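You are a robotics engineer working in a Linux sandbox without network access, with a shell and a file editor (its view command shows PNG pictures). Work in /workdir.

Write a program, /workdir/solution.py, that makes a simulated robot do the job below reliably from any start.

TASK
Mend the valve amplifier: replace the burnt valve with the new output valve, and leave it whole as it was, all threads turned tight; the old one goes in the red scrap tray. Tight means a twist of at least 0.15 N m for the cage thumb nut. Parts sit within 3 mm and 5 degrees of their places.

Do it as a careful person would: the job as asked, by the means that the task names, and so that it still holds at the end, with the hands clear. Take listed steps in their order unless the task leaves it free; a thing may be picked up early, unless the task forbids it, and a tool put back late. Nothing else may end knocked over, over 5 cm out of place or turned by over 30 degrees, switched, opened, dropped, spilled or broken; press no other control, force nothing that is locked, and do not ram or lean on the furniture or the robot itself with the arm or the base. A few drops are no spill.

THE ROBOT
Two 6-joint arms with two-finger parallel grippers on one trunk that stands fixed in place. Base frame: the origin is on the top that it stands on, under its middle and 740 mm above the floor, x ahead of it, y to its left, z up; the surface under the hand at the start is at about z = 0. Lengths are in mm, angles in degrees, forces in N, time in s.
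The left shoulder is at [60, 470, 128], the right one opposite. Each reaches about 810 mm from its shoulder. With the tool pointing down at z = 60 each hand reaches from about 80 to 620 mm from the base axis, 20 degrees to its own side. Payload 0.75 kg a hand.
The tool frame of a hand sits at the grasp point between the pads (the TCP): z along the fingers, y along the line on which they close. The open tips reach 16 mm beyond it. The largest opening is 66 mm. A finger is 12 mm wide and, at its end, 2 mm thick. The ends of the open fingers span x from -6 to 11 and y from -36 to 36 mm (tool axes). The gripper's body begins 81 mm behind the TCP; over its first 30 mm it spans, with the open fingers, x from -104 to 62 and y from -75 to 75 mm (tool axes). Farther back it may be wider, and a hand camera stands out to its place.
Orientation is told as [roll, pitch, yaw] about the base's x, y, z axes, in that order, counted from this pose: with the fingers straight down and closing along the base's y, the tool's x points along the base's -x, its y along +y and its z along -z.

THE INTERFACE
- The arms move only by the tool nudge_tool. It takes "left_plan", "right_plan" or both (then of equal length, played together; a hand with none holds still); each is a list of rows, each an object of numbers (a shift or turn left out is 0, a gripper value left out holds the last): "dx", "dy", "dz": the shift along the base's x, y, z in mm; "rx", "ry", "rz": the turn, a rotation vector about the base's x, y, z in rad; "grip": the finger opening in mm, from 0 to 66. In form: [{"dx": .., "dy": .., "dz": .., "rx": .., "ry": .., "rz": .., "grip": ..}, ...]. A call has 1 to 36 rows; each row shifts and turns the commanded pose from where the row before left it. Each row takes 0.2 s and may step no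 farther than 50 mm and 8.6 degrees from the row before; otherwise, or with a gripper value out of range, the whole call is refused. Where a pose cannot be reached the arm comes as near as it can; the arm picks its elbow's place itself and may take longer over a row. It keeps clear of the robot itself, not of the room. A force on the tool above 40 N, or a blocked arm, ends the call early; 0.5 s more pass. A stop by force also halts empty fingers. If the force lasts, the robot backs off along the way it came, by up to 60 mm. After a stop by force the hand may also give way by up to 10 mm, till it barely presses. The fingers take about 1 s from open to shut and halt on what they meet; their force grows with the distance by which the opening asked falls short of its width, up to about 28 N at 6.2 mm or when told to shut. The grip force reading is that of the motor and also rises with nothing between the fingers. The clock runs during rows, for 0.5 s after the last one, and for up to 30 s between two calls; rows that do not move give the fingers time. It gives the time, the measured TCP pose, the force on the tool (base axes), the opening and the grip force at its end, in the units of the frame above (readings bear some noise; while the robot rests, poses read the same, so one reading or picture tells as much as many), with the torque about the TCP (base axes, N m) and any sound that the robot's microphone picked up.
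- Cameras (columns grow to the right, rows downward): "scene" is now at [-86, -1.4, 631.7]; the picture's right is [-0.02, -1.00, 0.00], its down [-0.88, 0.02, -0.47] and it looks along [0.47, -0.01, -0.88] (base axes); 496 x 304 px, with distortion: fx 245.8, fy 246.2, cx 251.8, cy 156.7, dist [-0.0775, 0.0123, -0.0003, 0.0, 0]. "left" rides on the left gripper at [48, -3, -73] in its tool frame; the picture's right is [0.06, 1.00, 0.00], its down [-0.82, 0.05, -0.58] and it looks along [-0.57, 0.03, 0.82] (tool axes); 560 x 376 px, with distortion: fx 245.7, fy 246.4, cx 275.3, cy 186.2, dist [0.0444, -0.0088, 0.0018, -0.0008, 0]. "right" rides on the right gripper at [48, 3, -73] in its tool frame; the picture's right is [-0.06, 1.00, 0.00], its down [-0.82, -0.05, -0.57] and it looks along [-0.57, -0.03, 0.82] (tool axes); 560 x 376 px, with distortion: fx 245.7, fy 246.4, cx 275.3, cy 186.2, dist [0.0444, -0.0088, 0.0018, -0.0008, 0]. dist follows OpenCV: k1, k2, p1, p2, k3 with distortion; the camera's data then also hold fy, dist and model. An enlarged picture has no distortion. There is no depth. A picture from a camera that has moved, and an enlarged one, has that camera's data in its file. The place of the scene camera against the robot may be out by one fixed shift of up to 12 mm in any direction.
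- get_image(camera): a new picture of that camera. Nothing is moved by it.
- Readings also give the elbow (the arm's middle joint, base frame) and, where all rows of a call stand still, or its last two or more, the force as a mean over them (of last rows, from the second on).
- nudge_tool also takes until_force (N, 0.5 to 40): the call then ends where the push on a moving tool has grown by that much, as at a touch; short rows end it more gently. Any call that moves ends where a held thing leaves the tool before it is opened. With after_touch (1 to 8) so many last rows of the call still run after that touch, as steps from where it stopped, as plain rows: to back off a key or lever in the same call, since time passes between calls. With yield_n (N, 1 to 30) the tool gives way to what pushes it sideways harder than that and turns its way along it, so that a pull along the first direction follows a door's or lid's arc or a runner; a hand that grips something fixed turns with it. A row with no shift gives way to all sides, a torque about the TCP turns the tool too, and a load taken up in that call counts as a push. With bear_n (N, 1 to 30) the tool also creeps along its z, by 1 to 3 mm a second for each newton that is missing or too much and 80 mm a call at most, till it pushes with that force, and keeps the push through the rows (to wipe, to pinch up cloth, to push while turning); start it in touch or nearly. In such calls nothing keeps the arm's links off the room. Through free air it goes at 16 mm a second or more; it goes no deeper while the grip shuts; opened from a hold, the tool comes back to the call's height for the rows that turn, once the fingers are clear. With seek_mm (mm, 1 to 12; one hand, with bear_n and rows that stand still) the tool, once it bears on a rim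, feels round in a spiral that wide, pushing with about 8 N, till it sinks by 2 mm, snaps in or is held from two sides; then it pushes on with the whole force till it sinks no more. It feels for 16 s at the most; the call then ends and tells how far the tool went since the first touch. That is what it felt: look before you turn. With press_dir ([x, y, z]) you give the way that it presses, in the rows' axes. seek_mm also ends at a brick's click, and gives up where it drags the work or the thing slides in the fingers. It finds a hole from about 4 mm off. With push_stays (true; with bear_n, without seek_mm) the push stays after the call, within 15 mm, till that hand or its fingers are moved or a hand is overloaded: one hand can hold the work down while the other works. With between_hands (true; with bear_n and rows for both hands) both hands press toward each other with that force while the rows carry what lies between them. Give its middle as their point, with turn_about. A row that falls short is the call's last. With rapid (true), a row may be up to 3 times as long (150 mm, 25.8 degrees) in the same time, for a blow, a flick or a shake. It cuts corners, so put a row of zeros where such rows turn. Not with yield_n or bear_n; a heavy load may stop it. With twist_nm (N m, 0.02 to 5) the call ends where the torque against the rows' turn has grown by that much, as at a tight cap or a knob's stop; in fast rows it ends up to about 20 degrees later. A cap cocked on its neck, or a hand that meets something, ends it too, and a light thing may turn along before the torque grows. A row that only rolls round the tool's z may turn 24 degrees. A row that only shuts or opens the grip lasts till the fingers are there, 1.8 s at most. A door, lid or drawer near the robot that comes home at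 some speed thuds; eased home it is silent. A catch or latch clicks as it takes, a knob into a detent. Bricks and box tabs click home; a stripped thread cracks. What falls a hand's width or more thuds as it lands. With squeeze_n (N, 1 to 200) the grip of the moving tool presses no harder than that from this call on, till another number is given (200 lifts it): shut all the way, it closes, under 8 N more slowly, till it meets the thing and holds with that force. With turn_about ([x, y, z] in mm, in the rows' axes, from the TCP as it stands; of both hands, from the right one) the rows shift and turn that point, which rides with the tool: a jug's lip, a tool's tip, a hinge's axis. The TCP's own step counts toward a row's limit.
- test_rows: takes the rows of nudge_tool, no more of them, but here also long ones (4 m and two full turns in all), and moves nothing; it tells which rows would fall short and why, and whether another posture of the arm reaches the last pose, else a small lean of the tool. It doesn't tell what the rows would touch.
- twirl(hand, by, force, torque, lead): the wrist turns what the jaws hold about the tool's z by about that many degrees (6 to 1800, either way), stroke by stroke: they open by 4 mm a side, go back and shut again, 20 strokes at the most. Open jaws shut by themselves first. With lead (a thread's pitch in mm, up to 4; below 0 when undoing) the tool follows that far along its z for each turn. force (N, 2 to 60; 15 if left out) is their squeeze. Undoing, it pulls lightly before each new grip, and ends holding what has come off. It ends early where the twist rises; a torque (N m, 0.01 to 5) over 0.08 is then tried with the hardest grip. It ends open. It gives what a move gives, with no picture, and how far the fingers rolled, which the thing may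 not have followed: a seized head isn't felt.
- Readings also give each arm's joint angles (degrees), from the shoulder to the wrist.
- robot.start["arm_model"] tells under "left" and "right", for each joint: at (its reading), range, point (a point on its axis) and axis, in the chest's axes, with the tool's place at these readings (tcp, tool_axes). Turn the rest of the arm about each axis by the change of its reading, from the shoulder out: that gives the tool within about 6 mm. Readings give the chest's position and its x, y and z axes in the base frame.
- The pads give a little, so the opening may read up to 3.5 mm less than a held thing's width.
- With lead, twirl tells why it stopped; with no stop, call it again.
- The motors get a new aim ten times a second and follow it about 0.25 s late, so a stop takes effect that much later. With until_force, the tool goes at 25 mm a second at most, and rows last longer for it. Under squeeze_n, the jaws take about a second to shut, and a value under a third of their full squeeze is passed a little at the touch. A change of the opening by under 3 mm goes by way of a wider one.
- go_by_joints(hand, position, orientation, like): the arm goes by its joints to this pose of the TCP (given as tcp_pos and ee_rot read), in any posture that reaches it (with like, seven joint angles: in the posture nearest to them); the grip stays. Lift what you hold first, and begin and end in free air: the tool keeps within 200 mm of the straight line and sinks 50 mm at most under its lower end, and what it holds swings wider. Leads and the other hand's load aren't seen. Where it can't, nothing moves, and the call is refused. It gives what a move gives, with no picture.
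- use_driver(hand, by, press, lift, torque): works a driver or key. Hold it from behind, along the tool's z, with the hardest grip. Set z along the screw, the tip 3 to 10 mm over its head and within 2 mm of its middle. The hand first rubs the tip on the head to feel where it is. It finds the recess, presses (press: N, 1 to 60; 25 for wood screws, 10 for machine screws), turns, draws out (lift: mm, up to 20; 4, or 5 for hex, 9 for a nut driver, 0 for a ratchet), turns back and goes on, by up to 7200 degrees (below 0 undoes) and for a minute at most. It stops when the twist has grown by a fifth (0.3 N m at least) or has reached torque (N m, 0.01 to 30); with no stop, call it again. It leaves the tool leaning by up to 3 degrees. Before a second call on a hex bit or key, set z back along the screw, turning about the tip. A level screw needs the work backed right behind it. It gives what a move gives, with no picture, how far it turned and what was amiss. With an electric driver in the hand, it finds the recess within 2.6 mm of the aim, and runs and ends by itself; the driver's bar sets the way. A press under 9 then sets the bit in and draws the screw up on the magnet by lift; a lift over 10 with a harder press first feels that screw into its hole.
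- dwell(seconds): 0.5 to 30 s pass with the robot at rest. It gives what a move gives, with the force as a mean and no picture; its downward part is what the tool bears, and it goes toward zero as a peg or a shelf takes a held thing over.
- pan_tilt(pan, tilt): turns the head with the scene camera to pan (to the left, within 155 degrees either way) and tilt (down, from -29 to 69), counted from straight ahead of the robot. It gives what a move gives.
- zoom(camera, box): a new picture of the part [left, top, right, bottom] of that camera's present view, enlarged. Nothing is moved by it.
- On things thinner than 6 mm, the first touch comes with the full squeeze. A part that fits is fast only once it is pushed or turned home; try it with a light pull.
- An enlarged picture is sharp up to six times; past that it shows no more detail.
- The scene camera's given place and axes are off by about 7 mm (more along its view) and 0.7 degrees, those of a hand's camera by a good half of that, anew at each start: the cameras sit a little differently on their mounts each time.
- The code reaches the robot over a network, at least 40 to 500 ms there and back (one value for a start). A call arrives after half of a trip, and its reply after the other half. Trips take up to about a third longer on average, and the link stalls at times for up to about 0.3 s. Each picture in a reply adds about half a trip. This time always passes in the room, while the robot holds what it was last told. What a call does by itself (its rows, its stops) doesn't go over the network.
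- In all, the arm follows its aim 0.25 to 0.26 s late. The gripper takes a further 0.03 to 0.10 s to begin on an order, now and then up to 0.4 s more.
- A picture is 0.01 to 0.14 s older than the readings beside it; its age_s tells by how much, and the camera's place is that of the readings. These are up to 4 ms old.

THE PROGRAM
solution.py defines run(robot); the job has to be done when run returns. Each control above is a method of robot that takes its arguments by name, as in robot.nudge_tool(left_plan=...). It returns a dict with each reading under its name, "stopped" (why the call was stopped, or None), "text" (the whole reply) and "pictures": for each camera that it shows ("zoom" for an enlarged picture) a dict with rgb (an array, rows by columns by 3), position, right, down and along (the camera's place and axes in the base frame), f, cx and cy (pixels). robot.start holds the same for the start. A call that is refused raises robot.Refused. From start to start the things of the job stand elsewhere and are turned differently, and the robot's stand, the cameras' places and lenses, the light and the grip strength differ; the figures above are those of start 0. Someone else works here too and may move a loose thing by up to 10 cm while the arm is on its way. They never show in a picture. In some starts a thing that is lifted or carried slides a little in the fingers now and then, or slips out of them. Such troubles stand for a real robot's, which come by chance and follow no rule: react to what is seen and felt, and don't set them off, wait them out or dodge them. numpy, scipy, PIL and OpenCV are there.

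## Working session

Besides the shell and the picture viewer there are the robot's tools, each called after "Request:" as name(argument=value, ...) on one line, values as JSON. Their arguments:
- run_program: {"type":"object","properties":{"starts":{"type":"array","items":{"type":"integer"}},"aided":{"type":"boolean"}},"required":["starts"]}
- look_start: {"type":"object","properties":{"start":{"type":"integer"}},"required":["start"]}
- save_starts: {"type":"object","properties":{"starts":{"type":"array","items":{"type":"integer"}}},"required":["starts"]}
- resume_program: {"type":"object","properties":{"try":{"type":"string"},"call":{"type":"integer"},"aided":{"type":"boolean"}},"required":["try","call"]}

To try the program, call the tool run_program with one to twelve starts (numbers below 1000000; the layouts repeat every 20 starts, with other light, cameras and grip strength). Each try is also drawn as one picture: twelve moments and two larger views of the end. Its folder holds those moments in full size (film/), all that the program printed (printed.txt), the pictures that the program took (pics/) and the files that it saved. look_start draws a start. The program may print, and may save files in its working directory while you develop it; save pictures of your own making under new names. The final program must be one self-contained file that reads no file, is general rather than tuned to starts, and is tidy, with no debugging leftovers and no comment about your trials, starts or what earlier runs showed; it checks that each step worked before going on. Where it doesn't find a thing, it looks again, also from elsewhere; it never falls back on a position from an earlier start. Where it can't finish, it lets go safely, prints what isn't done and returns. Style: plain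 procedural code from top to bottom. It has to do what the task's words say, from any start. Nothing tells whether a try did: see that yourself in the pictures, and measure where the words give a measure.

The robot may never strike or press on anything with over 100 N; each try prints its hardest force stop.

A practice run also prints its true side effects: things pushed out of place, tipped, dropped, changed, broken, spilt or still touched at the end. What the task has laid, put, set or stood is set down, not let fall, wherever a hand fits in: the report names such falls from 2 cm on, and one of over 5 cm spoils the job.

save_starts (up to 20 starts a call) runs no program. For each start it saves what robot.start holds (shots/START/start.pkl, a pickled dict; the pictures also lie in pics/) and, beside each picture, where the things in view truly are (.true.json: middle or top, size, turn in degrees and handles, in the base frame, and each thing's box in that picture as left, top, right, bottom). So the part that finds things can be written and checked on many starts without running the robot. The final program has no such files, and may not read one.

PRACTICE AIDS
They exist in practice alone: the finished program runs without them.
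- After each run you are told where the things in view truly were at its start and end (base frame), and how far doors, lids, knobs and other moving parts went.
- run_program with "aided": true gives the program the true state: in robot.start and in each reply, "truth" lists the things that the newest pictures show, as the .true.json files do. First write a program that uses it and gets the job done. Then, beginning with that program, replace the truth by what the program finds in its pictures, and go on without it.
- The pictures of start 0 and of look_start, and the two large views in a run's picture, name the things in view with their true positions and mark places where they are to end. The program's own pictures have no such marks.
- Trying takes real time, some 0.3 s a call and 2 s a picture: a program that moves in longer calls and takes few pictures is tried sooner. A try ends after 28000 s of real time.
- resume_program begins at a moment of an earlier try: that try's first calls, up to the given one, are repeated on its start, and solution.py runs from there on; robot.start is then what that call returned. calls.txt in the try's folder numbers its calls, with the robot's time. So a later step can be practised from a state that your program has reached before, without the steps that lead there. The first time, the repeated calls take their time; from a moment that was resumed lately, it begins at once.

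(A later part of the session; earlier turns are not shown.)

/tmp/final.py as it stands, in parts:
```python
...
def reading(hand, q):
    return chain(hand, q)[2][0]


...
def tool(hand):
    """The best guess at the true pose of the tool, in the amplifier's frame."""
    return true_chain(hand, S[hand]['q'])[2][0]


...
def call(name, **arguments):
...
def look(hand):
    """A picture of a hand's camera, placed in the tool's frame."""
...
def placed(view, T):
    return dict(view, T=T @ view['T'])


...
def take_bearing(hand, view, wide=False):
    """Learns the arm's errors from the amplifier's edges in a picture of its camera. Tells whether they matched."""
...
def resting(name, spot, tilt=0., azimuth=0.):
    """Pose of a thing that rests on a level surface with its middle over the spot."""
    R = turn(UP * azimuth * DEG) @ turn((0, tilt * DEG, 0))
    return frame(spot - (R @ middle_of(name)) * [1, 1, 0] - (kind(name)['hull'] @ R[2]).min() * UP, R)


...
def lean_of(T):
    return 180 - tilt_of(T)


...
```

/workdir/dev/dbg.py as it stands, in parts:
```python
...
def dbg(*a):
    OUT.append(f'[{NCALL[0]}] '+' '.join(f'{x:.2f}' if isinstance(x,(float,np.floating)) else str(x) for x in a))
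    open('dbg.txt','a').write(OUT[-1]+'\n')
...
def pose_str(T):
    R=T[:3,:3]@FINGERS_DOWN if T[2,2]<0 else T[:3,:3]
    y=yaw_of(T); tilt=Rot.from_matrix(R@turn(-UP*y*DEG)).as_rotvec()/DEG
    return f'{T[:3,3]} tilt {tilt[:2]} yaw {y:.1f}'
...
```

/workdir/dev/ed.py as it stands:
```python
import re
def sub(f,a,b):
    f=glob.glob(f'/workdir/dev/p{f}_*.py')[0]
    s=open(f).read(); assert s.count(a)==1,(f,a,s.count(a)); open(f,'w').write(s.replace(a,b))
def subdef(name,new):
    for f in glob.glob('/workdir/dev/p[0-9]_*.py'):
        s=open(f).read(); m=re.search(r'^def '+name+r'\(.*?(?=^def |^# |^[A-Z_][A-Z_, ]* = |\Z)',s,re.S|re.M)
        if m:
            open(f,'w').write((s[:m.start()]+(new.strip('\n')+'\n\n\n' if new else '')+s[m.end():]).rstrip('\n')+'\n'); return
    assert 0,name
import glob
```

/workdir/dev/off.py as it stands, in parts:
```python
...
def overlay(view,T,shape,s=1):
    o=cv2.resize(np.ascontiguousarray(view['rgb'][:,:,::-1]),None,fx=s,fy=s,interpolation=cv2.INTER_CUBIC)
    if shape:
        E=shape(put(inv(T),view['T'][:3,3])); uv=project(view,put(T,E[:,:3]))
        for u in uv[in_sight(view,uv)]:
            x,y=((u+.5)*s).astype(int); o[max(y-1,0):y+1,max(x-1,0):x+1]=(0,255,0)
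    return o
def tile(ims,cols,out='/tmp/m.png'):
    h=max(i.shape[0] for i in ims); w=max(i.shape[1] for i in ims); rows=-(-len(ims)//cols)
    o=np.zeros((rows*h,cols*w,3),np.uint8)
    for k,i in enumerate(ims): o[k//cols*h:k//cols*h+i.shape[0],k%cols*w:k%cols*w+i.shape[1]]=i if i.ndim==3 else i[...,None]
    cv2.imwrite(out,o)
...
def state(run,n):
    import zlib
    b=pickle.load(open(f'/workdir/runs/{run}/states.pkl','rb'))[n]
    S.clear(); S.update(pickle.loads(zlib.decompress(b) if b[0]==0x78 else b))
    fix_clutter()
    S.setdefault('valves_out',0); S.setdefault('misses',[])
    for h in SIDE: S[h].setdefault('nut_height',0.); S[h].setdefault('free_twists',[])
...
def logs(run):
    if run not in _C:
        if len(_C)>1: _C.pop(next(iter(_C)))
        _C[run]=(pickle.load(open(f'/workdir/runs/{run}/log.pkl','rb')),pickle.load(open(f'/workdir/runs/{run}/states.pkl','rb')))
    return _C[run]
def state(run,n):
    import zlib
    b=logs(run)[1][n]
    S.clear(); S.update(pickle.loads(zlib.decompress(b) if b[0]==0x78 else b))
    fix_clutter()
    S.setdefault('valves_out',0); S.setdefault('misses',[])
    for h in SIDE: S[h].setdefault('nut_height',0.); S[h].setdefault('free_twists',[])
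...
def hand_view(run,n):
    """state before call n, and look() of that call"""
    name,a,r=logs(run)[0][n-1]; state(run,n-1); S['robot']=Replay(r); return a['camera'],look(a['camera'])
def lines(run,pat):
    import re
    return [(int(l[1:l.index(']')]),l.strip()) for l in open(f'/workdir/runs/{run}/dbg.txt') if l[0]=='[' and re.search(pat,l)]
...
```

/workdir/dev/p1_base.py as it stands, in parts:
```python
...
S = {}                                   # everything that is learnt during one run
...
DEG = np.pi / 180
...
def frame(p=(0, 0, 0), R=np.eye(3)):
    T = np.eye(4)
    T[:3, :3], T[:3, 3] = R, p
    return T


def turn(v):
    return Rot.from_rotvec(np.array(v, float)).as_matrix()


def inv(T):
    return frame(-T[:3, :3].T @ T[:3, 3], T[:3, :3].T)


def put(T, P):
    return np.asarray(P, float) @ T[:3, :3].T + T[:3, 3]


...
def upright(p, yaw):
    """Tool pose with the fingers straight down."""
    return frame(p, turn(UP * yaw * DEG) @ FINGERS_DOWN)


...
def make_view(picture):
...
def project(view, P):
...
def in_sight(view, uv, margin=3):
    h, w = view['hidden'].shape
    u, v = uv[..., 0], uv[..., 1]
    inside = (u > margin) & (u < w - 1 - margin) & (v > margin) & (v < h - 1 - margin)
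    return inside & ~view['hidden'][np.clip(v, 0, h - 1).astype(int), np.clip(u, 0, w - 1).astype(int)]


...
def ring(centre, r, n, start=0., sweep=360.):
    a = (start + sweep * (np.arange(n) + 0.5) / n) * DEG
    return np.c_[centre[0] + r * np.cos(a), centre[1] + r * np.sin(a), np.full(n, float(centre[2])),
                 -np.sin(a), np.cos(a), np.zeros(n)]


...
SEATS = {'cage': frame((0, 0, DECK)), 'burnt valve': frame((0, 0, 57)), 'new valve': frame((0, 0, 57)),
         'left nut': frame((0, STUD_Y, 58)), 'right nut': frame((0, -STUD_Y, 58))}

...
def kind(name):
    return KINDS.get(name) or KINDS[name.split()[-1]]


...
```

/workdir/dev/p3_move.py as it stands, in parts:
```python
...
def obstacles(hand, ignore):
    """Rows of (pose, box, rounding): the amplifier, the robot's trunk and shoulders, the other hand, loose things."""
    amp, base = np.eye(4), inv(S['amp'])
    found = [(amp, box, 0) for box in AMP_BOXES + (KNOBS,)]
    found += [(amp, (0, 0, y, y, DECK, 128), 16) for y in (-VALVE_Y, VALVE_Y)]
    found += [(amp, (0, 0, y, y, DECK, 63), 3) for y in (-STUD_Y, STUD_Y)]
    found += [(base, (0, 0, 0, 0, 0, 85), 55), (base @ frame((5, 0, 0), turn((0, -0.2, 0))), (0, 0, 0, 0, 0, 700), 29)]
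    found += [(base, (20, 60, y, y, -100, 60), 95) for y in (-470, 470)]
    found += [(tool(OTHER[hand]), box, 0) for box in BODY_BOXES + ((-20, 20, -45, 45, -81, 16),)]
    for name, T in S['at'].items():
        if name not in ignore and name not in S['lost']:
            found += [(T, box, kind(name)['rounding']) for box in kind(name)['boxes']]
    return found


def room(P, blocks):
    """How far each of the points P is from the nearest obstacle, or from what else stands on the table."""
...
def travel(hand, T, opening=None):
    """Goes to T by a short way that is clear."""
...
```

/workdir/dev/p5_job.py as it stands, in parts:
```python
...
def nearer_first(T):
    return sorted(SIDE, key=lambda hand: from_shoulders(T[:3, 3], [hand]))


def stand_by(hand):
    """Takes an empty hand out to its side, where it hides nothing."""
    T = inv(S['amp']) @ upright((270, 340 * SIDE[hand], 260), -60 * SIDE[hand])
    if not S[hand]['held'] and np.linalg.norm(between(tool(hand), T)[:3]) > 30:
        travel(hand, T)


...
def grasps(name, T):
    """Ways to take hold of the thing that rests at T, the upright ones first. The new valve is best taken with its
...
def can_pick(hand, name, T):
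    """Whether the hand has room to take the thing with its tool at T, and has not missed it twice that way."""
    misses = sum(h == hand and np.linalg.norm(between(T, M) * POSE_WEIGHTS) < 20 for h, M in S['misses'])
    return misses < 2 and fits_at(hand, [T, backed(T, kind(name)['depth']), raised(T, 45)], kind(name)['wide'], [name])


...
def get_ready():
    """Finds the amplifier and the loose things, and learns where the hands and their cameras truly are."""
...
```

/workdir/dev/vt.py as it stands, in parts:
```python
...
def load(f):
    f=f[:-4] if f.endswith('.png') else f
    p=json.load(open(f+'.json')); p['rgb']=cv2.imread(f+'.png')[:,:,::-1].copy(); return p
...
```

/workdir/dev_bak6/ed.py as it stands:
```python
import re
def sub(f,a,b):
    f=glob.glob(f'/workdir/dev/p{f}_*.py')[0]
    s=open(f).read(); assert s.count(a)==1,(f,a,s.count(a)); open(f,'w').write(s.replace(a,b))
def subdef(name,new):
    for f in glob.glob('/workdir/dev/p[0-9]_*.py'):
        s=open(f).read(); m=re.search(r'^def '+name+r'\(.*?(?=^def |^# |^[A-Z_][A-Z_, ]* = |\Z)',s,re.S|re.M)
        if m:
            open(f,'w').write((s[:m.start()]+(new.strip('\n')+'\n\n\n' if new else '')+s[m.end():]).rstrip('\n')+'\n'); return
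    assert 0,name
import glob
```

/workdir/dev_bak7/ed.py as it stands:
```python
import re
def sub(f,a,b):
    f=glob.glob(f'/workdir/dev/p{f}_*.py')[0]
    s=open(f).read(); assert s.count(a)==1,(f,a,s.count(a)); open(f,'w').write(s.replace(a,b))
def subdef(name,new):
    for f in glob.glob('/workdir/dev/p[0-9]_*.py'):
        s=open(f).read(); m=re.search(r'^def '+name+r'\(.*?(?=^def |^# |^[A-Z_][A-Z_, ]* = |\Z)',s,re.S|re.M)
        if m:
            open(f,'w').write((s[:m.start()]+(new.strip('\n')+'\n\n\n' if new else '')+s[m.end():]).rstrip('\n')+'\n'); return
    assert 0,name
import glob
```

View /tmp/m.png

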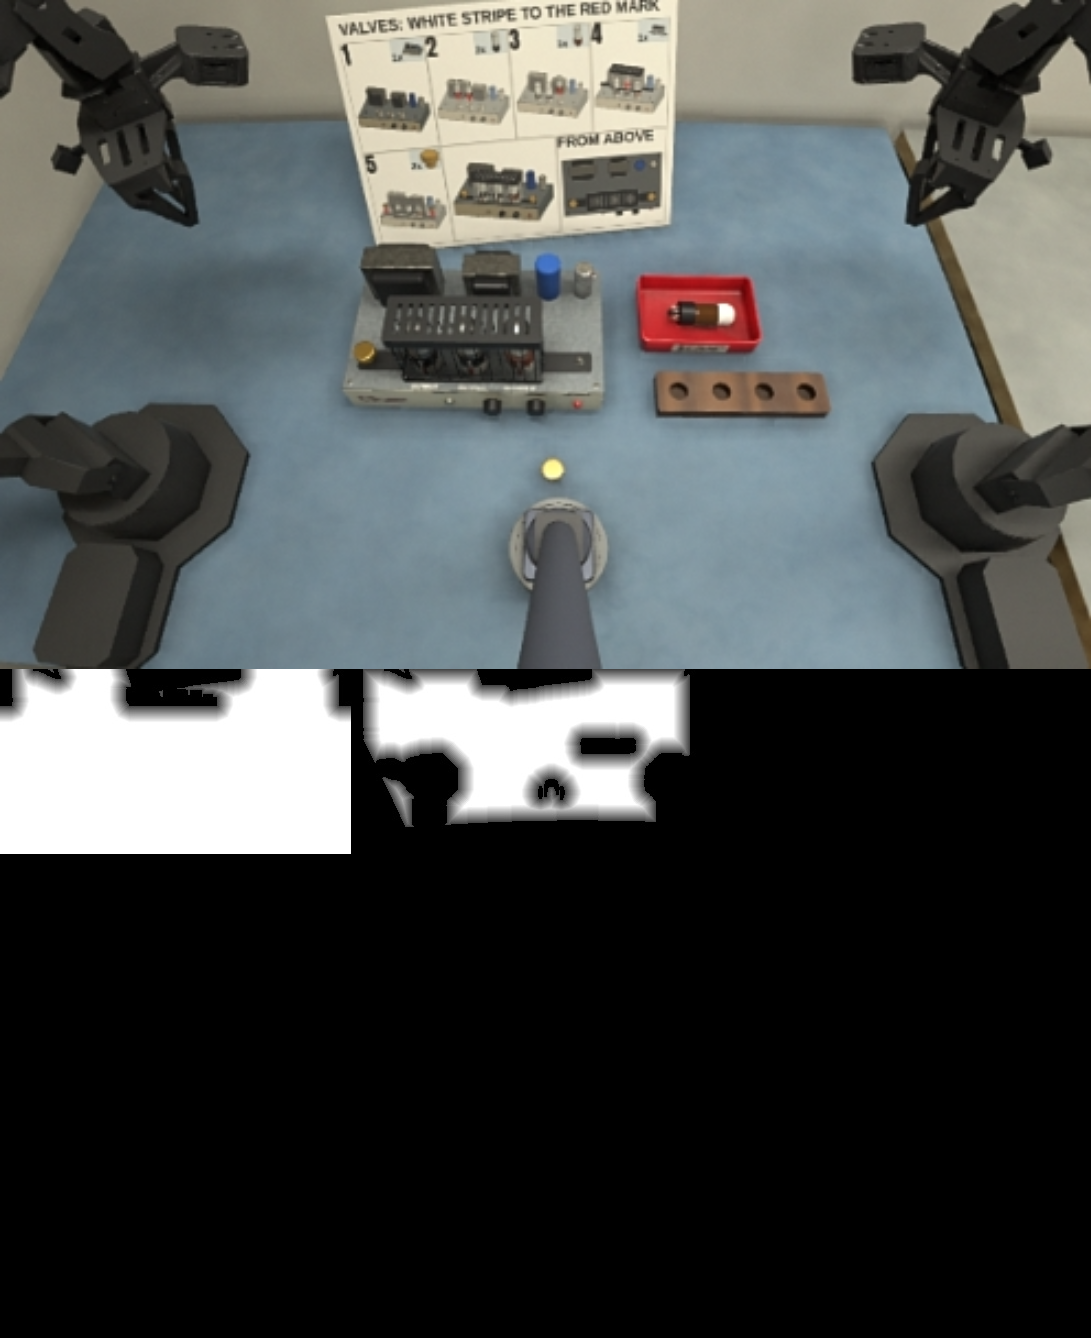

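```bash
cd /workdir; ls runs/033_start304/film; python3 -c "
import cv2
a=cv2.imread('runs/033_start304/film.png'); print(a.shape)"
```

```text
00_0s.png
01_40s.png
02_110s.png
03_179s.png
04_281s.png
05_402s.png
06_588s.png
07_619s.png
08_650s.png
09_670s.png
10_691s.png
11_719s.png
(1000, 1280, 3)
```

View /workdir/runs/033_start304/film.png

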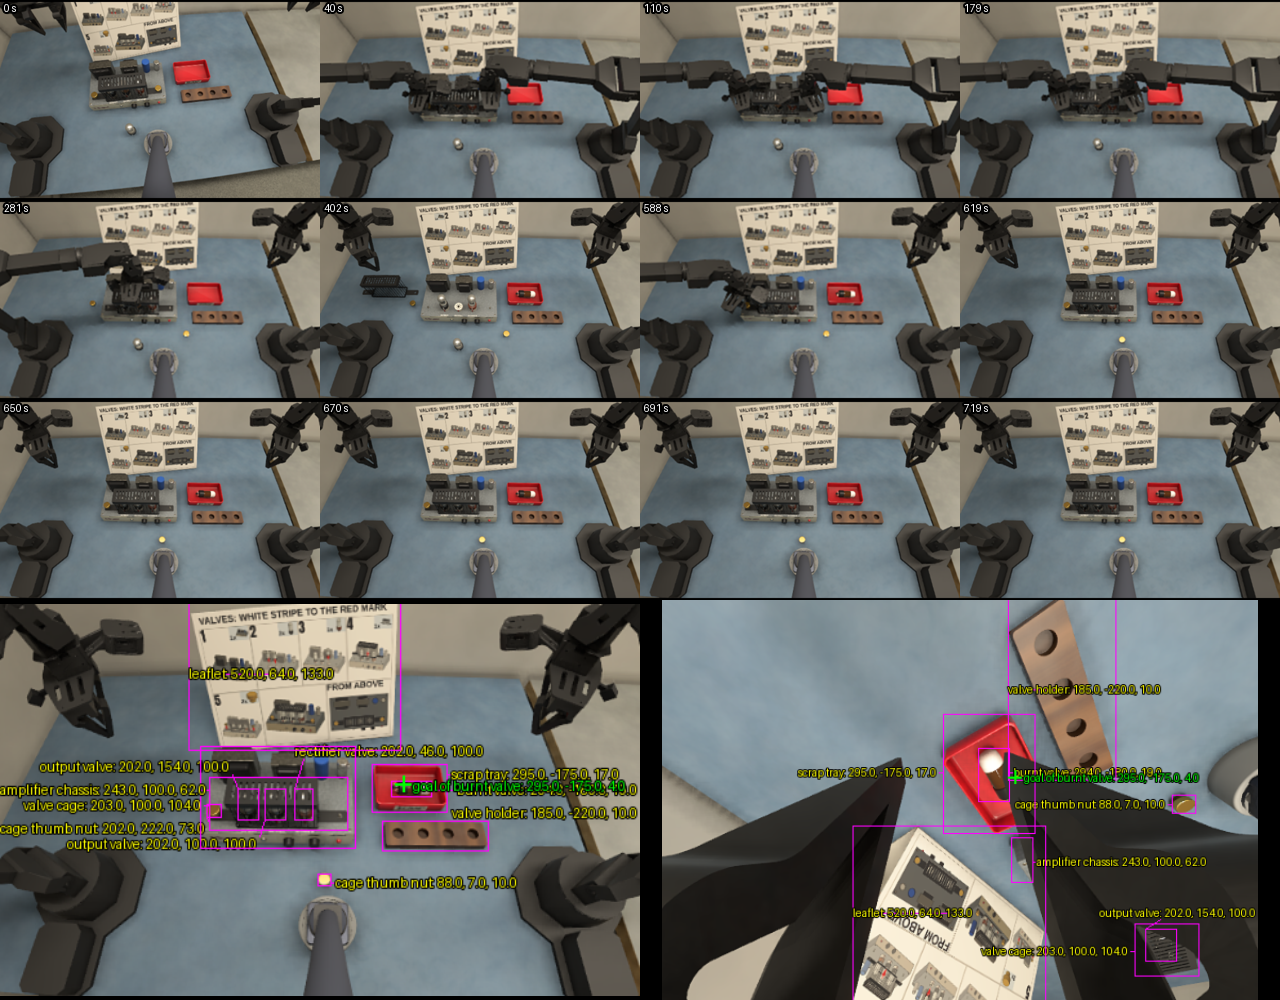

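```bash
cd /workdir; rm -f /tmp/m.png; cat > /tmp/a.py <<'E'
exec(open('/workdir/dev/off.py').read())
import os
c=[]
for run in ['033_start304','033_start311','033_start317','033_start305','033_start318']:
    L=logs(run)[0]
    for n,(nm,a,r) in enumerate(L,1):
        if nm=='get_image' and a['camera']!='scene':
            v=make_view(r['pictures'][a['camera']])
            uv=project(v,np.array([[0,0,0],[0,0,100],[0,0,200.]]))
            ok=in_sight(v,uv,20)&(np.abs(uv[:,0]-280)>0)
            d=np.linalg.norm(v['T'][:3,3]-[0,0,80])
            if ok[:2].all() and n>20: c.append((d,run,n,ok.sum()))
c.sort(); print(c[:40],len(c))
ims=[]
for d,run,n,_ in c[::max(1,len(c)//6)][:6]:
    hand,v=hand_view(run,n); v=placed(v,S['amp']@tool(hand))
    E=np.vstack([ring((0,0,z),55,40) for z in (0,40,85)]+[ring((5-0.2*z,0,z),29,30) for z in (150,200,250)])
    ims.append(overlay(v,np.eye(4),lambda e:E,1))
tile(ims,2)
E
python3 /tmp/a.py
```

```text
[(np.float64(232.92515965434046), '033_start305', 167, np.int64(2)), (np.float64(266.0079698054177), '033_start318', 225, np.int64(2)), (np.float64(286.8059099809486), '033_start317', 181, np.int64(2)), (np.float64(291.43810663672656), '033_start317', 175, np.int64(2)), (np.float64(356.58593634634553), '033_start304', 218, np.int64(2)), (np.float64(427.2059573554657), '033_start311', 852, np.int64(2)), (np.float64(429.463316244822), '033_start311', 859, np.int64(2)), (np.float64(430.92329943970304), '033_start311', 914, np.int64(3)), (np.float64(443.8536808453885), '033_start317', 445, np.int64(2)), (np.float64(450.5666987250611), '033_start317', 436, np.int64(2)), (np.float64(452.0859542166733), '033_start317', 338, np.int64(2))] 11
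```

View /tmp/m.png

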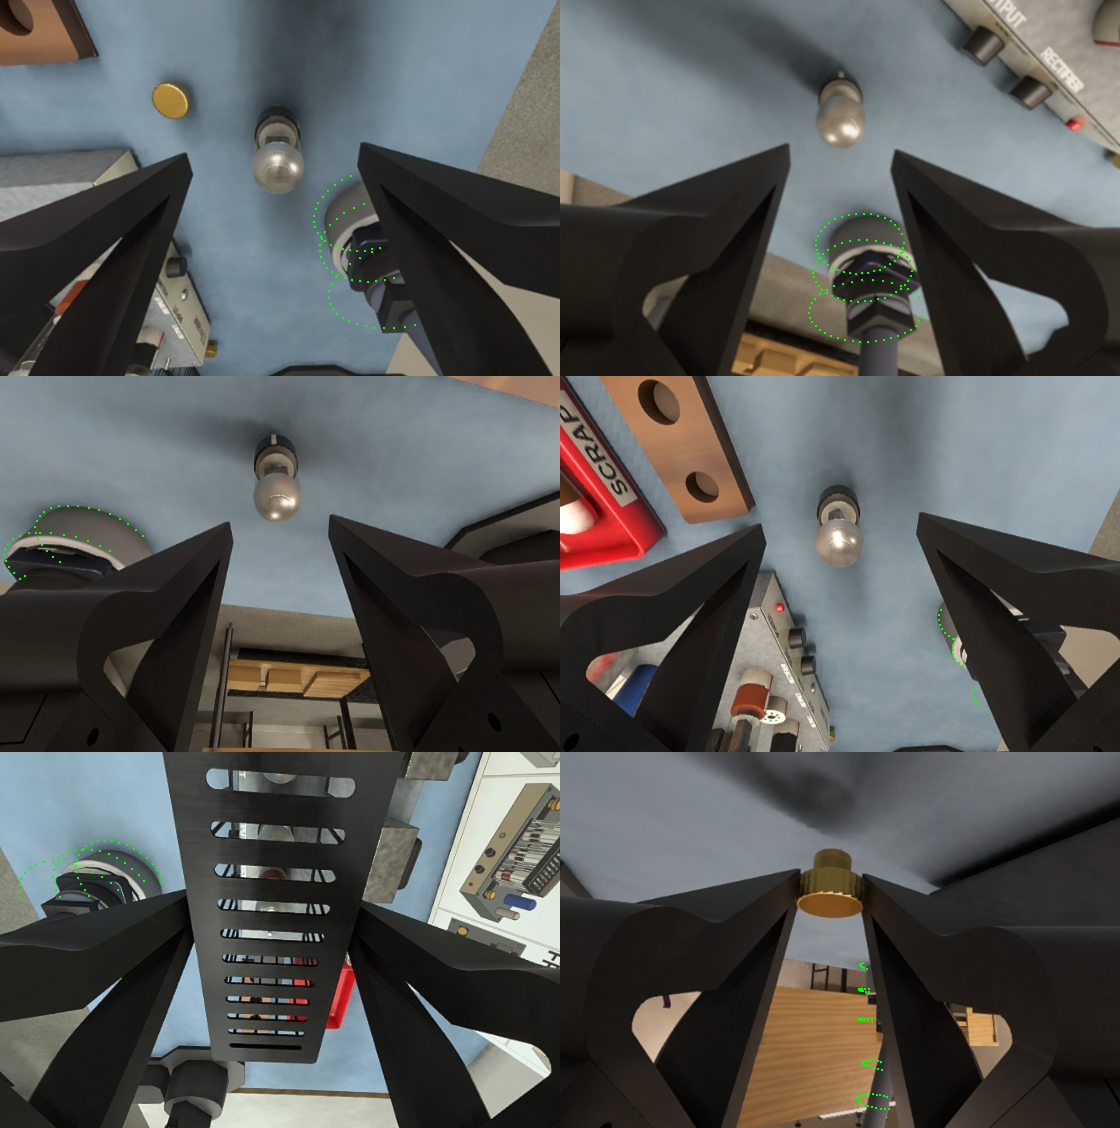

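```bash
cd /workdir; cat mk.py; cat > dev/h5.py <<'E'
def body():
    get_ready()
    stand_by('right')
    B=inv(S['amp'])
    for k,(p,pitch,yaw) in enumerate([((40,260,200),0,-90),((40,230,200),-25,-90),((40,230,260),-25,-90),((160,160,260),-25,-135)]):
        T=B@upright(p,yaw)@frame(R=turn((0,pitch*DEG,0)))
        try:
            travel('left',T,66); v=look('left'); take_bearing('left',v); dbg('pic',k,pose_str(S['amp']@tool('left')))
        except Missed as e: dbg(k,e)
    for yaw in (-90,-45,0,-135):
        T=B@upright((150,150,250),yaw)
        travel('left',T,36)
        here=reading('left',S['left']['q'])
        for z in (24,60,100):
            for x in (120,100,90,80,70,60):
                d=np.array([x,0,z])-here[:3,3]
                r=call('test_rows',left_plan=[dict(dx=0,dy=0,dz=d[2]),dict(dx=d[0]),dict(dy=d[1])])
                dbg('yaw',yaw,'z',z,'x',x,r['text'][:400].replace('\n',' / '))
E
./mk.py dev/h5.py
```

```text
#!/usr/bin/env python3
"""mk.py script [try call]: builds a development solution.py"""
import sys,pickle,base64,os,glob
parts=[open(f).read() for f in sorted(glob.glob('dev/p[0-9]_*.py'))+['dev/dbg.py']]
parts.append(open(sys.argv[1]).read())
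if len(sys.argv)>2:
    d='runs/'+sys.argv[2]; n=int(sys.argv[3])
    blob=pickle.load(open(d+'/states.pkl','rb'))[n]
    parts.append(f'RESUME=({n},{base64.b64encode(blob)!r})\n')
parts.append('def run(robot):\n    devrun(robot,body)\n')
open('solution.py','w').write('\n'.join(parts))
compile(open('solution.py').read(),'solution.py','exec')
```

Request:
run_program(starts=[304])

```text
start 304: the program ran to its end; ended at 79 s after 102 calls; force stops 0; side effects: none; picture: runs/034_start304/film.png
truly, at the start (base frame, mm): valve cage middle [202.0, 100.0, 104.0], turned -90.0 degrees; output valve middle [202.0, 154.0, 100.0], turned -90.0 degrees; output valve middle [60.0, 93.0, 43.0], turned -83.0 degrees; rectifier valve middle [202.0, 46.0, 100.0], turned -90.0 degrees; cage thumb nut middle [202.0, 222.0, 68.0], turned -90.0 degrees; cage thumb nut middle [202.0, -22.0, 68.0], turned -90.0 degrees; burnt valve middle [202.0, 100.0, 100.0], turned -90.0 degrees; red scrap tray top [295.0, -175.0, 4.0], turned -90.0 degrees; amplifier chassis middle [243.0, 100.0, 62.0], turned -90.0 degrees; leaflet middle [520.0, 64.0, 133.0], turned -82.0 degrees; valve holder middle [185.0, -220.0, 10.0], turned 0.0 degrees; scrap tray middle [295.0, -175.0, 17.0], turned -90.0 degrees
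truly, at the end (base frame, mm): valve cage middle [202.0, 100.0, 104.0], turned -90.0 degrees; output valve middle [202.0, 154.0, 100.0], turned -90.0 degrees; output valve middle [60.0, 93.0, 43.0], turned -83.0 degrees; rectifier valve middle [202.0, 46.0, 100.0], turned -90.0 degrees; cage thumb nut middle [202.0, 222.0, 68.0], turned -90.0 degrees; cage thumb nut middle [202.0, -22.0, 68.0], turned -90.0 degrees; burnt valve middle [202.0, 100.0, 100.0], turned -90.0 degrees; red scrap tray top [295.0, -175.0, 4.0], turned -90.0 degrees; amplifier chassis middle [243.0, 100.0, 62.0], turned -90.0 degrees; valve holder middle [185.0, -220.0, 10.0], turned 0.0 degrees; scrap tray middle [295.0, -175.0, 17.0], turned -90.0 degrees; leaflet middle [520.0, 64.0, 133.0], turned -82.0 degrees
```

```bash
cd /workdir; grep -E "pic |yaw .* z .* x " runs/034_start304/dbg.txt | cut -c1-260 | awk 'NR<=4 || NR%1==0' | head -42; rm -f /tmp/m.png; cat > /tmp/a.py <<'E'
exec(open('/workdir/dev/off.py').read())
run='034_start304'; ims=[]
for n,l in lines(run,'pic '):
    hand,v=hand_view(run,n); state(run,n+1); 
    T=pickle.load(open(f'/workdir/runs/{run}/poses.pkl','rb'))[n][hand]
    v=placed(v,S['amp']@T)
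    E=np.vstack([ring((0,0,z),55,40) for z in (0,35)]+[ring((0,0,z),35,40) for z in (60,85)]+[ring((17-0.2*z,0,z),20,30) for z in (110,150,200,250)])
    ims.append(overlay(v,np.eye(4),lambda e:E,1.3))
tile(ims,2)
E
python3 /tmp/a.py
```

```text
[20] pic 0 [ 38.8  259.62 200.61] tilt [0.03 0.3 ] yaw -89.8
[22] pic 1 [ 39.82 229.45 201.71] tilt [-25.49   0.26] yaw -90.0
[24] pic 2 [ 39.53 229.5  259.62] tilt [-24.98  -0.11] yaw -90.3
[26] pic 3 [158.1  160.57 258.6 ] tilt [-17.09  17.7 ] yaw -135.2
[28] yaw -90 z 24 x 120 every row is in reach
[29] yaw -90 z 24 x 100 left hand would fall short: row 3 (row 3: the arm would meet the robot's body; short by 45.0 mm and 0.0 degrees; no clear posture reaches the last pose from here; it does with the tool turned by [-1.0, 15.0, 0.0] degrees about the base 
[30] yaw -90 z 24 x 90 left hand would fall short: row 3 (row 3: the arm would meet the robot's body; short by 48.0 mm and 0.0 degrees; no clear posture reaches the last pose from here; it does with the tool turned by [-1.0, 15.0, 0.0] degrees about the base a
[31] yaw -90 z 24 x 80 left hand would fall short: row 3 (row 3: the arm would meet the robot's body; short by 52.0 mm and 0.0 degrees; no clear posture reaches the last pose from here; it does with the tool turned by [-1.0, 30.0, 1.0] degrees about the base a
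[32] yaw -90 z 24 x 70 left hand would fall short: row 3 (row 3: the arm would meet the robot's body; short by 61.0 mm and 0.0 degrees; no clear posture reaches the last pose from here)
[33] yaw -90 z 24 x 60 left hand would fall short: row 3 (row 3: the arm would meet the robot's body; short by 67.0 mm and 0.0 degrees; no clear posture reaches the last pose from here)
[34] yaw -90 z 60 x 120 every row is in reach
[35] yaw -90 z 60 x 100 every row is in reach
[36] yaw -90 z 60 x 90 every row is in reach
[37] yaw -90 z 60 x 80 left hand would fall short: row 3 (row 3: the arm would meet the robot's body; short by 38.0 mm and 0.0 degrees; no clear posture reaches the last pose from here; it does with the tool turned by [-1.0, 15.0, 0.0] degrees about the base a
[38] yaw -90 z 60 x 70 left hand would fall short: row 3 (row 3: the arm would meet the robot's body; short by 47.0 mm and 0.0 degrees; no clear posture reaches the last pose from here; it does with the tool turned by [-1.0, 15.0, 0.0] degrees about the base a
[39] yaw -90 z 60 x 60 left hand would fall short: row 3 (row 3: the arm would meet the robot's body; short by 51.0 mm and 0.0 degrees; no clear posture reaches the last pose from here; it does with the tool turned by [-1.0, 30.0, 1.0] degrees about the base a
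[40] yaw -90 z 100 x 120 every row is in reach
[41] yaw -90 z 100 x 100 every row is in reach
[42] yaw -90 z 100 x 90 every row is in reach
[43] yaw -90 z 100 x 80 every row is in reach
[44] yaw -90 z 100 x 70 left hand would fall short: row 3 (row 3: the arm would meet the robot's body; short by 32.0 mm and 0.0 degrees; no clear posture reaches the last pose from here; it does with the tool turned by [-1.0, 15.0, 0.0] degrees about the base 
[45] yaw -90 z 100 x 60 left hand would fall short: row 3 (row 3: the arm would meet the robot's body; short by 42.0 mm and 0.0 degrees; no clear posture reaches the last pose from here; it does with the tool turned by [-1.0, 15.0, 0.0] degrees about the base 
[47] yaw -45 z 24 x 120 every row is in reach
[48] yaw -45 z 24 x 100 every row is in reach
[49] yaw -45 z 24 x 90 left hand would fall short: row 3 (row 3: the arm would meet the robot's body; short by 26.0 mm and 0.0 degrees; another posture of the arm reaches the last pose)
[50] yaw -45 z 24 x 80 left hand would fall short: row 3 (row 3: the arm would meet the robot's body; short by 72.0 mm and 0.0 degrees; no clear posture reaches the last pose from here; it does with the tool turned by [-22.0, 20.0, 0.0] degrees about the base 
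[51] yaw -45 z 24 x 70 left hand would fall short: row 3 (row 3: the arm would meet the robot's body; short by 85.0 mm and 0.0 degrees; no clear posture reaches the last pose from here)
[52] yaw -45 z 24 x 60 left hand would fall short: row 3 (row 3: the arm would meet the robot's body; short by 92.0 mm and 0.0 degrees; no clear posture reaches the last pose from here)
[53] yaw -45 z 60 x 120 every row is in reach
[54] yaw -45 z 60 x 100 every row is in reach
[55] yaw -45 z 60 x 90 every row is in reach
[56] yaw -45 z 60 x 80 every row is in reach
[57] yaw -45 z 60 x 70 left hand would fall short: row 3 (row 3: the arm would meet the robot's body; short by 55.0 mm and 0.0 degrees; no clear posture reaches the last pose from here; it does with the tool turned by [-11.0, 10.0, 0.0] degrees about the base 
[58] yaw -45 z 60 x 60 left hand would fall short: row 3 (row 3: the arm would meet the robot's body; short by 67.0 mm and 0.0 degrees; no clear posture reaches the last pose from here; it does with the tool turned by [-22.0, 20.0, 0.0] degrees about the base 
[59] yaw -45 z 100 x 120 every row is in reach
[60] yaw -45 z 100 x 100 every row is in reach
[61] yaw -45 z 100 x 90 every row is in reach
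[62] yaw -45 z 100 x 80 every row is in reach
[63] yaw -45 z 100 x 70 every row is in reach
[64] yaw -45 z 100 x 60 every row is in reach
[66] yaw 0 z 24 x 120 every row is in reach
[67] yaw 0 z 24 x 100 every row is in reach
```

View /tmp/m.png

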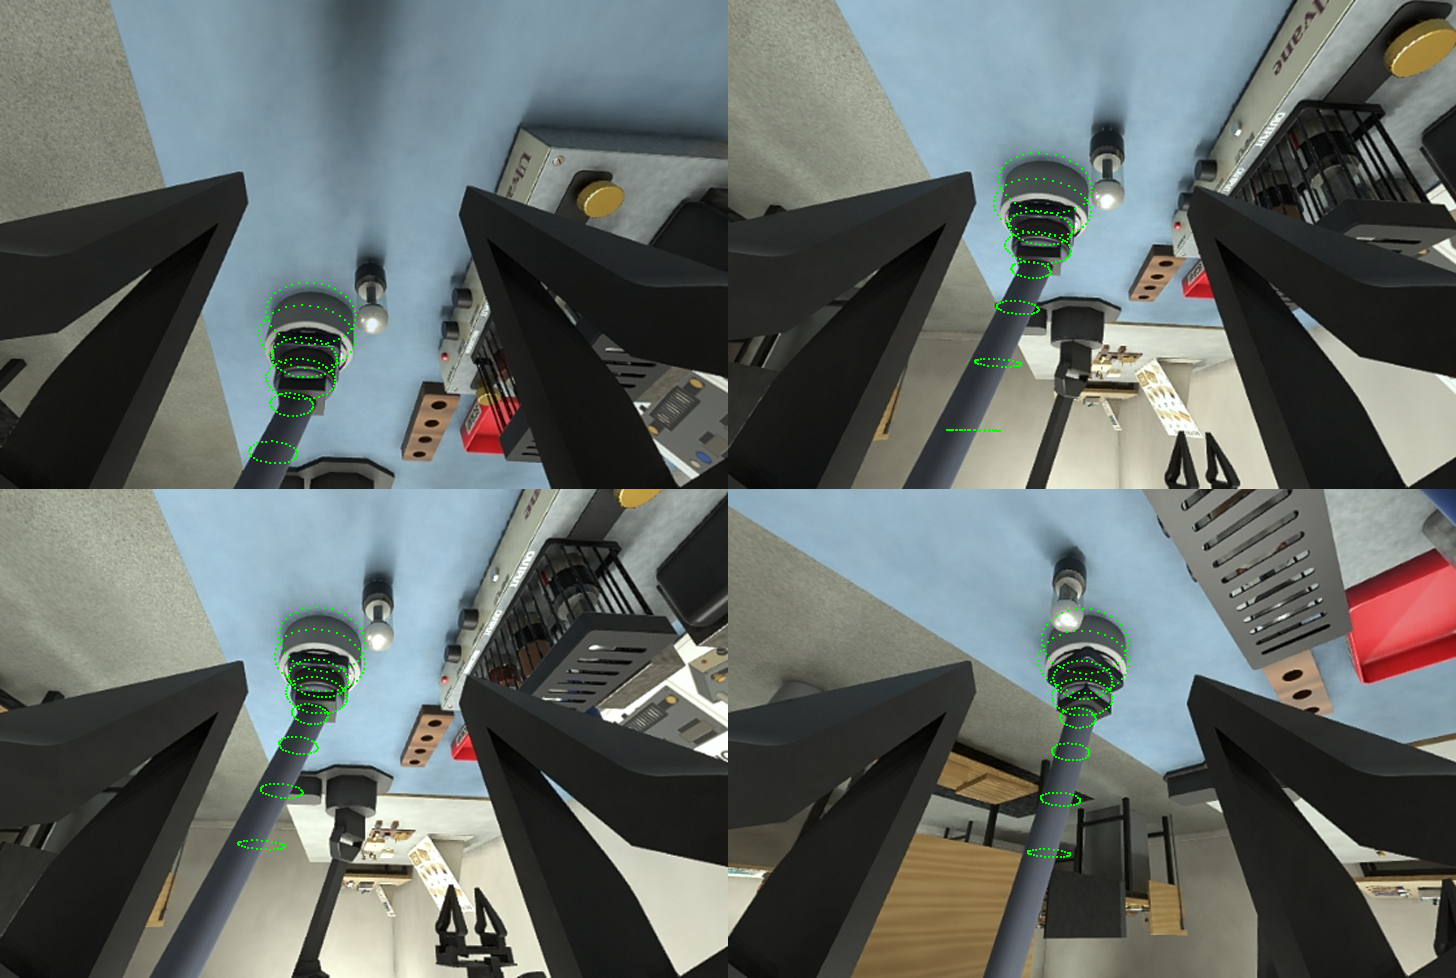

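```bash
cd /workdir; grep -E "yaw (0|-135) z (24|60) " runs/034_start304/dbg.txt | cut -c1-70 | awk '{print $3,$5,$7,$8,$9}' | tr '\n' ';'; cat > /tmp/e.py <<'E'
import glob; exec(open('/workdir/dev/ed.py').read())
sub(3,"""    found += [(base, (0, 0, 0, 0, 0, 85), 55), (base @ frame((5, 0, 0), turn((0, -0.2, 0))), (0, 0, 0, 0, 0, 700), 29)]
""","""    found += [(base, (0, 0, 0, 0, 0, 30), 55), (base, (-12, 12, -12, 12, 0, 95), 27),
              (base @ frame((10, 0, 0), turn((0, -0.2, 0))), (0, 0, 0, 0, 0, 700), 29)]
""")
E
python3 /tmp/e.py
cat > /tmp/reach.py <<'E'
exec(open('/workdir/dev/off.py').read())
run,n=sys.argv[1],int(sys.argv[2])
state(run,n); name='right nut'; S['misses']=[]
B=inv(S['amp']); t0=time.time()
for x in range(420,-20,-25):
    row=''
    for y in range(375,-376,-25):
        p=put(B,(x,y,0))*[1,1,0]; T=resting(name,p)
        if room(put(T,kind(name)['hull']),obstacles('left',[name])).min()<=0: row+='# '; continue
        c='. '
        for k,(G,hand) in enumerate(itertools.product(grasps(name,T),nearer_first(T))):
            if can_pick(hand,name,T@G): c=f'{lean_of(G)/10:.0f} '; break
        row+=c
    print(f'{x:4d}',row,flush=True)
print(time.time()-t0)
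E
(python3 /tmp/reach.py 033_start304 289 > /tmp/r1.txt &) ; grep -n "STEP putting the thumb" runs/033_start309/dbg.txt runs/033_start300/dbg.txt
```

```text
0 24 120 every row;0 24 100 every row;0 24 90 every row;0 24 80 left hand;0 24 70 left hand;0 24 60 left hand;0 60 120 every row;0 60 100 every row;0 60 90 every row;0 60 80 every row;0 60 70 every row;0 60 60 left hand;-135 24 120 every row;-135 24 100 left hand;-135 24 90 left hand;-135 24 80 left hand;-135 24 70 left hand;-135 24 60 left hand;-135 60 120 every row;-135 60 100 every row;-135 60 90 every row;-135 60 80 left hand;-135 60 70 left hand;-135 60 60 left hand;runs/033_start309/dbg.txt:214:[230] STEP putting the thumb nuts on 471.40
runs/033_start300/dbg.txt:220:[226] STEP putting the thumb nuts on 496.20
```

```bash
cd /workdir; cat > /tmp/a.py <<'E'
exec(open('/workdir/dev/off.py').read())
run='033_start311'
for n,l in lines(run,'STEP|TROUBLE'): print(l[:150])
n0=[n for n,l in lines(run,'STEP fitting')][0]
for n,l in lines(run,'settled|touched|take |travel'):
    if n0<n<n0+110: print(l[:170])
E
python3 /tmp/a.py; cat /tmp/r1.txt
```

```text
[1] STEP finding the parts 1.10
[17] STEP undoing the thumb nuts 19.90
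[50] TROUBLE undoing the thumb nuts the left nut slipped out of the fingers
[89] STEP taking the cage off 256.50
[125] STEP laying the burnt valve in the tray 308.60
[169] STEP fitting the new valve 378.20
[423] TROUBLE fitting the new valve the new valve does not go into its socket
[673] TROUBLE fitting the new valve the new valve does not go into its socket
[741] STEP putting the cage back 1000.40
[807] STEP putting the thumb nuts on 1084.80
[881] TROUBLE putting the thumb nuts on the left nut slipped out of the fingers
[882] TROUBLE putting the thumb nuts on stopped in row 1 (left hand): the held thing left the tool; the commanded pose is now the measured one
[980] STEP tightening the thumb nuts 1352.90
[1022] STEP the last check 1523.30
[178] take new valve left [-141.38  -61.93   73.97] tilt [ 0.01 -0.07] yaw -44.3
[178] travel left 0 [[-141.0, -62.0, 140.0]] ends [152.61  39.14] 14
[184] settled left 4 1.49 [-1.2  -0.71  0.81 -0.37  0.35  0.06]
[191] settled left 5 0.84 [-0.6   0.41 -0.5   0.12  0.17 -0.19]
[192] settled left 0 1.10 [ 0.24  0.22 -4.85  0.6  -0.15 -0.36]
[196] travel left 4 [[-67.0, -38.0, 165.0], [1.0, 0.0, 165.0]] ends [16.47 21.99] 14
[207] settled left 5 2.13 [-0.66  1.43 -3.98  0.26  0.14 -0.  ]
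[214] settled left 5 2.59 [-0.87  1.67 -3.69  0.37  0.23 -0.1 ]
[221] settled left 5 1.08 [-0.25  0.58 -3.36  0.12  0.1  -0.1 ]
[223] touched left 6 [ -1.7    3.5  -14.41   1.08   0.49  -0.13] [0.3, -1.4, 7.7]
[235] settled left 5 1.87 [-0.25  1.36 -2.8   0.28  0.07  0.1 ]
[242] settled left 5 2.37 [-1.    1.4  -2.34  0.4   0.18  0.01]
[249] settled left 5 0.87 [-0.64 -0.14 -1.8  -0.02  0.1   0.11]
[251] touched left 6 [ -2.     3.46 -14.33   1.03   0.59   0.08] [1.6, -4.5, 11.5]
[263] settled left 5 2.54 [-0.86  1.56 -2.69  0.41  0.3  -0.19]
[269] settled left 5 0.49 [ 0.24  0.13 -1.21  0.06 -0.09 -0.12]
[276] settled left 5 2.34 [-1.8   0.97 -2.08  0.38 -0.04 -0.11]
[278] touched left 6 [ -1.36   3.37 -14.28   0.93   0.35   0.15] [0.9, -3.2, 7.6]
```

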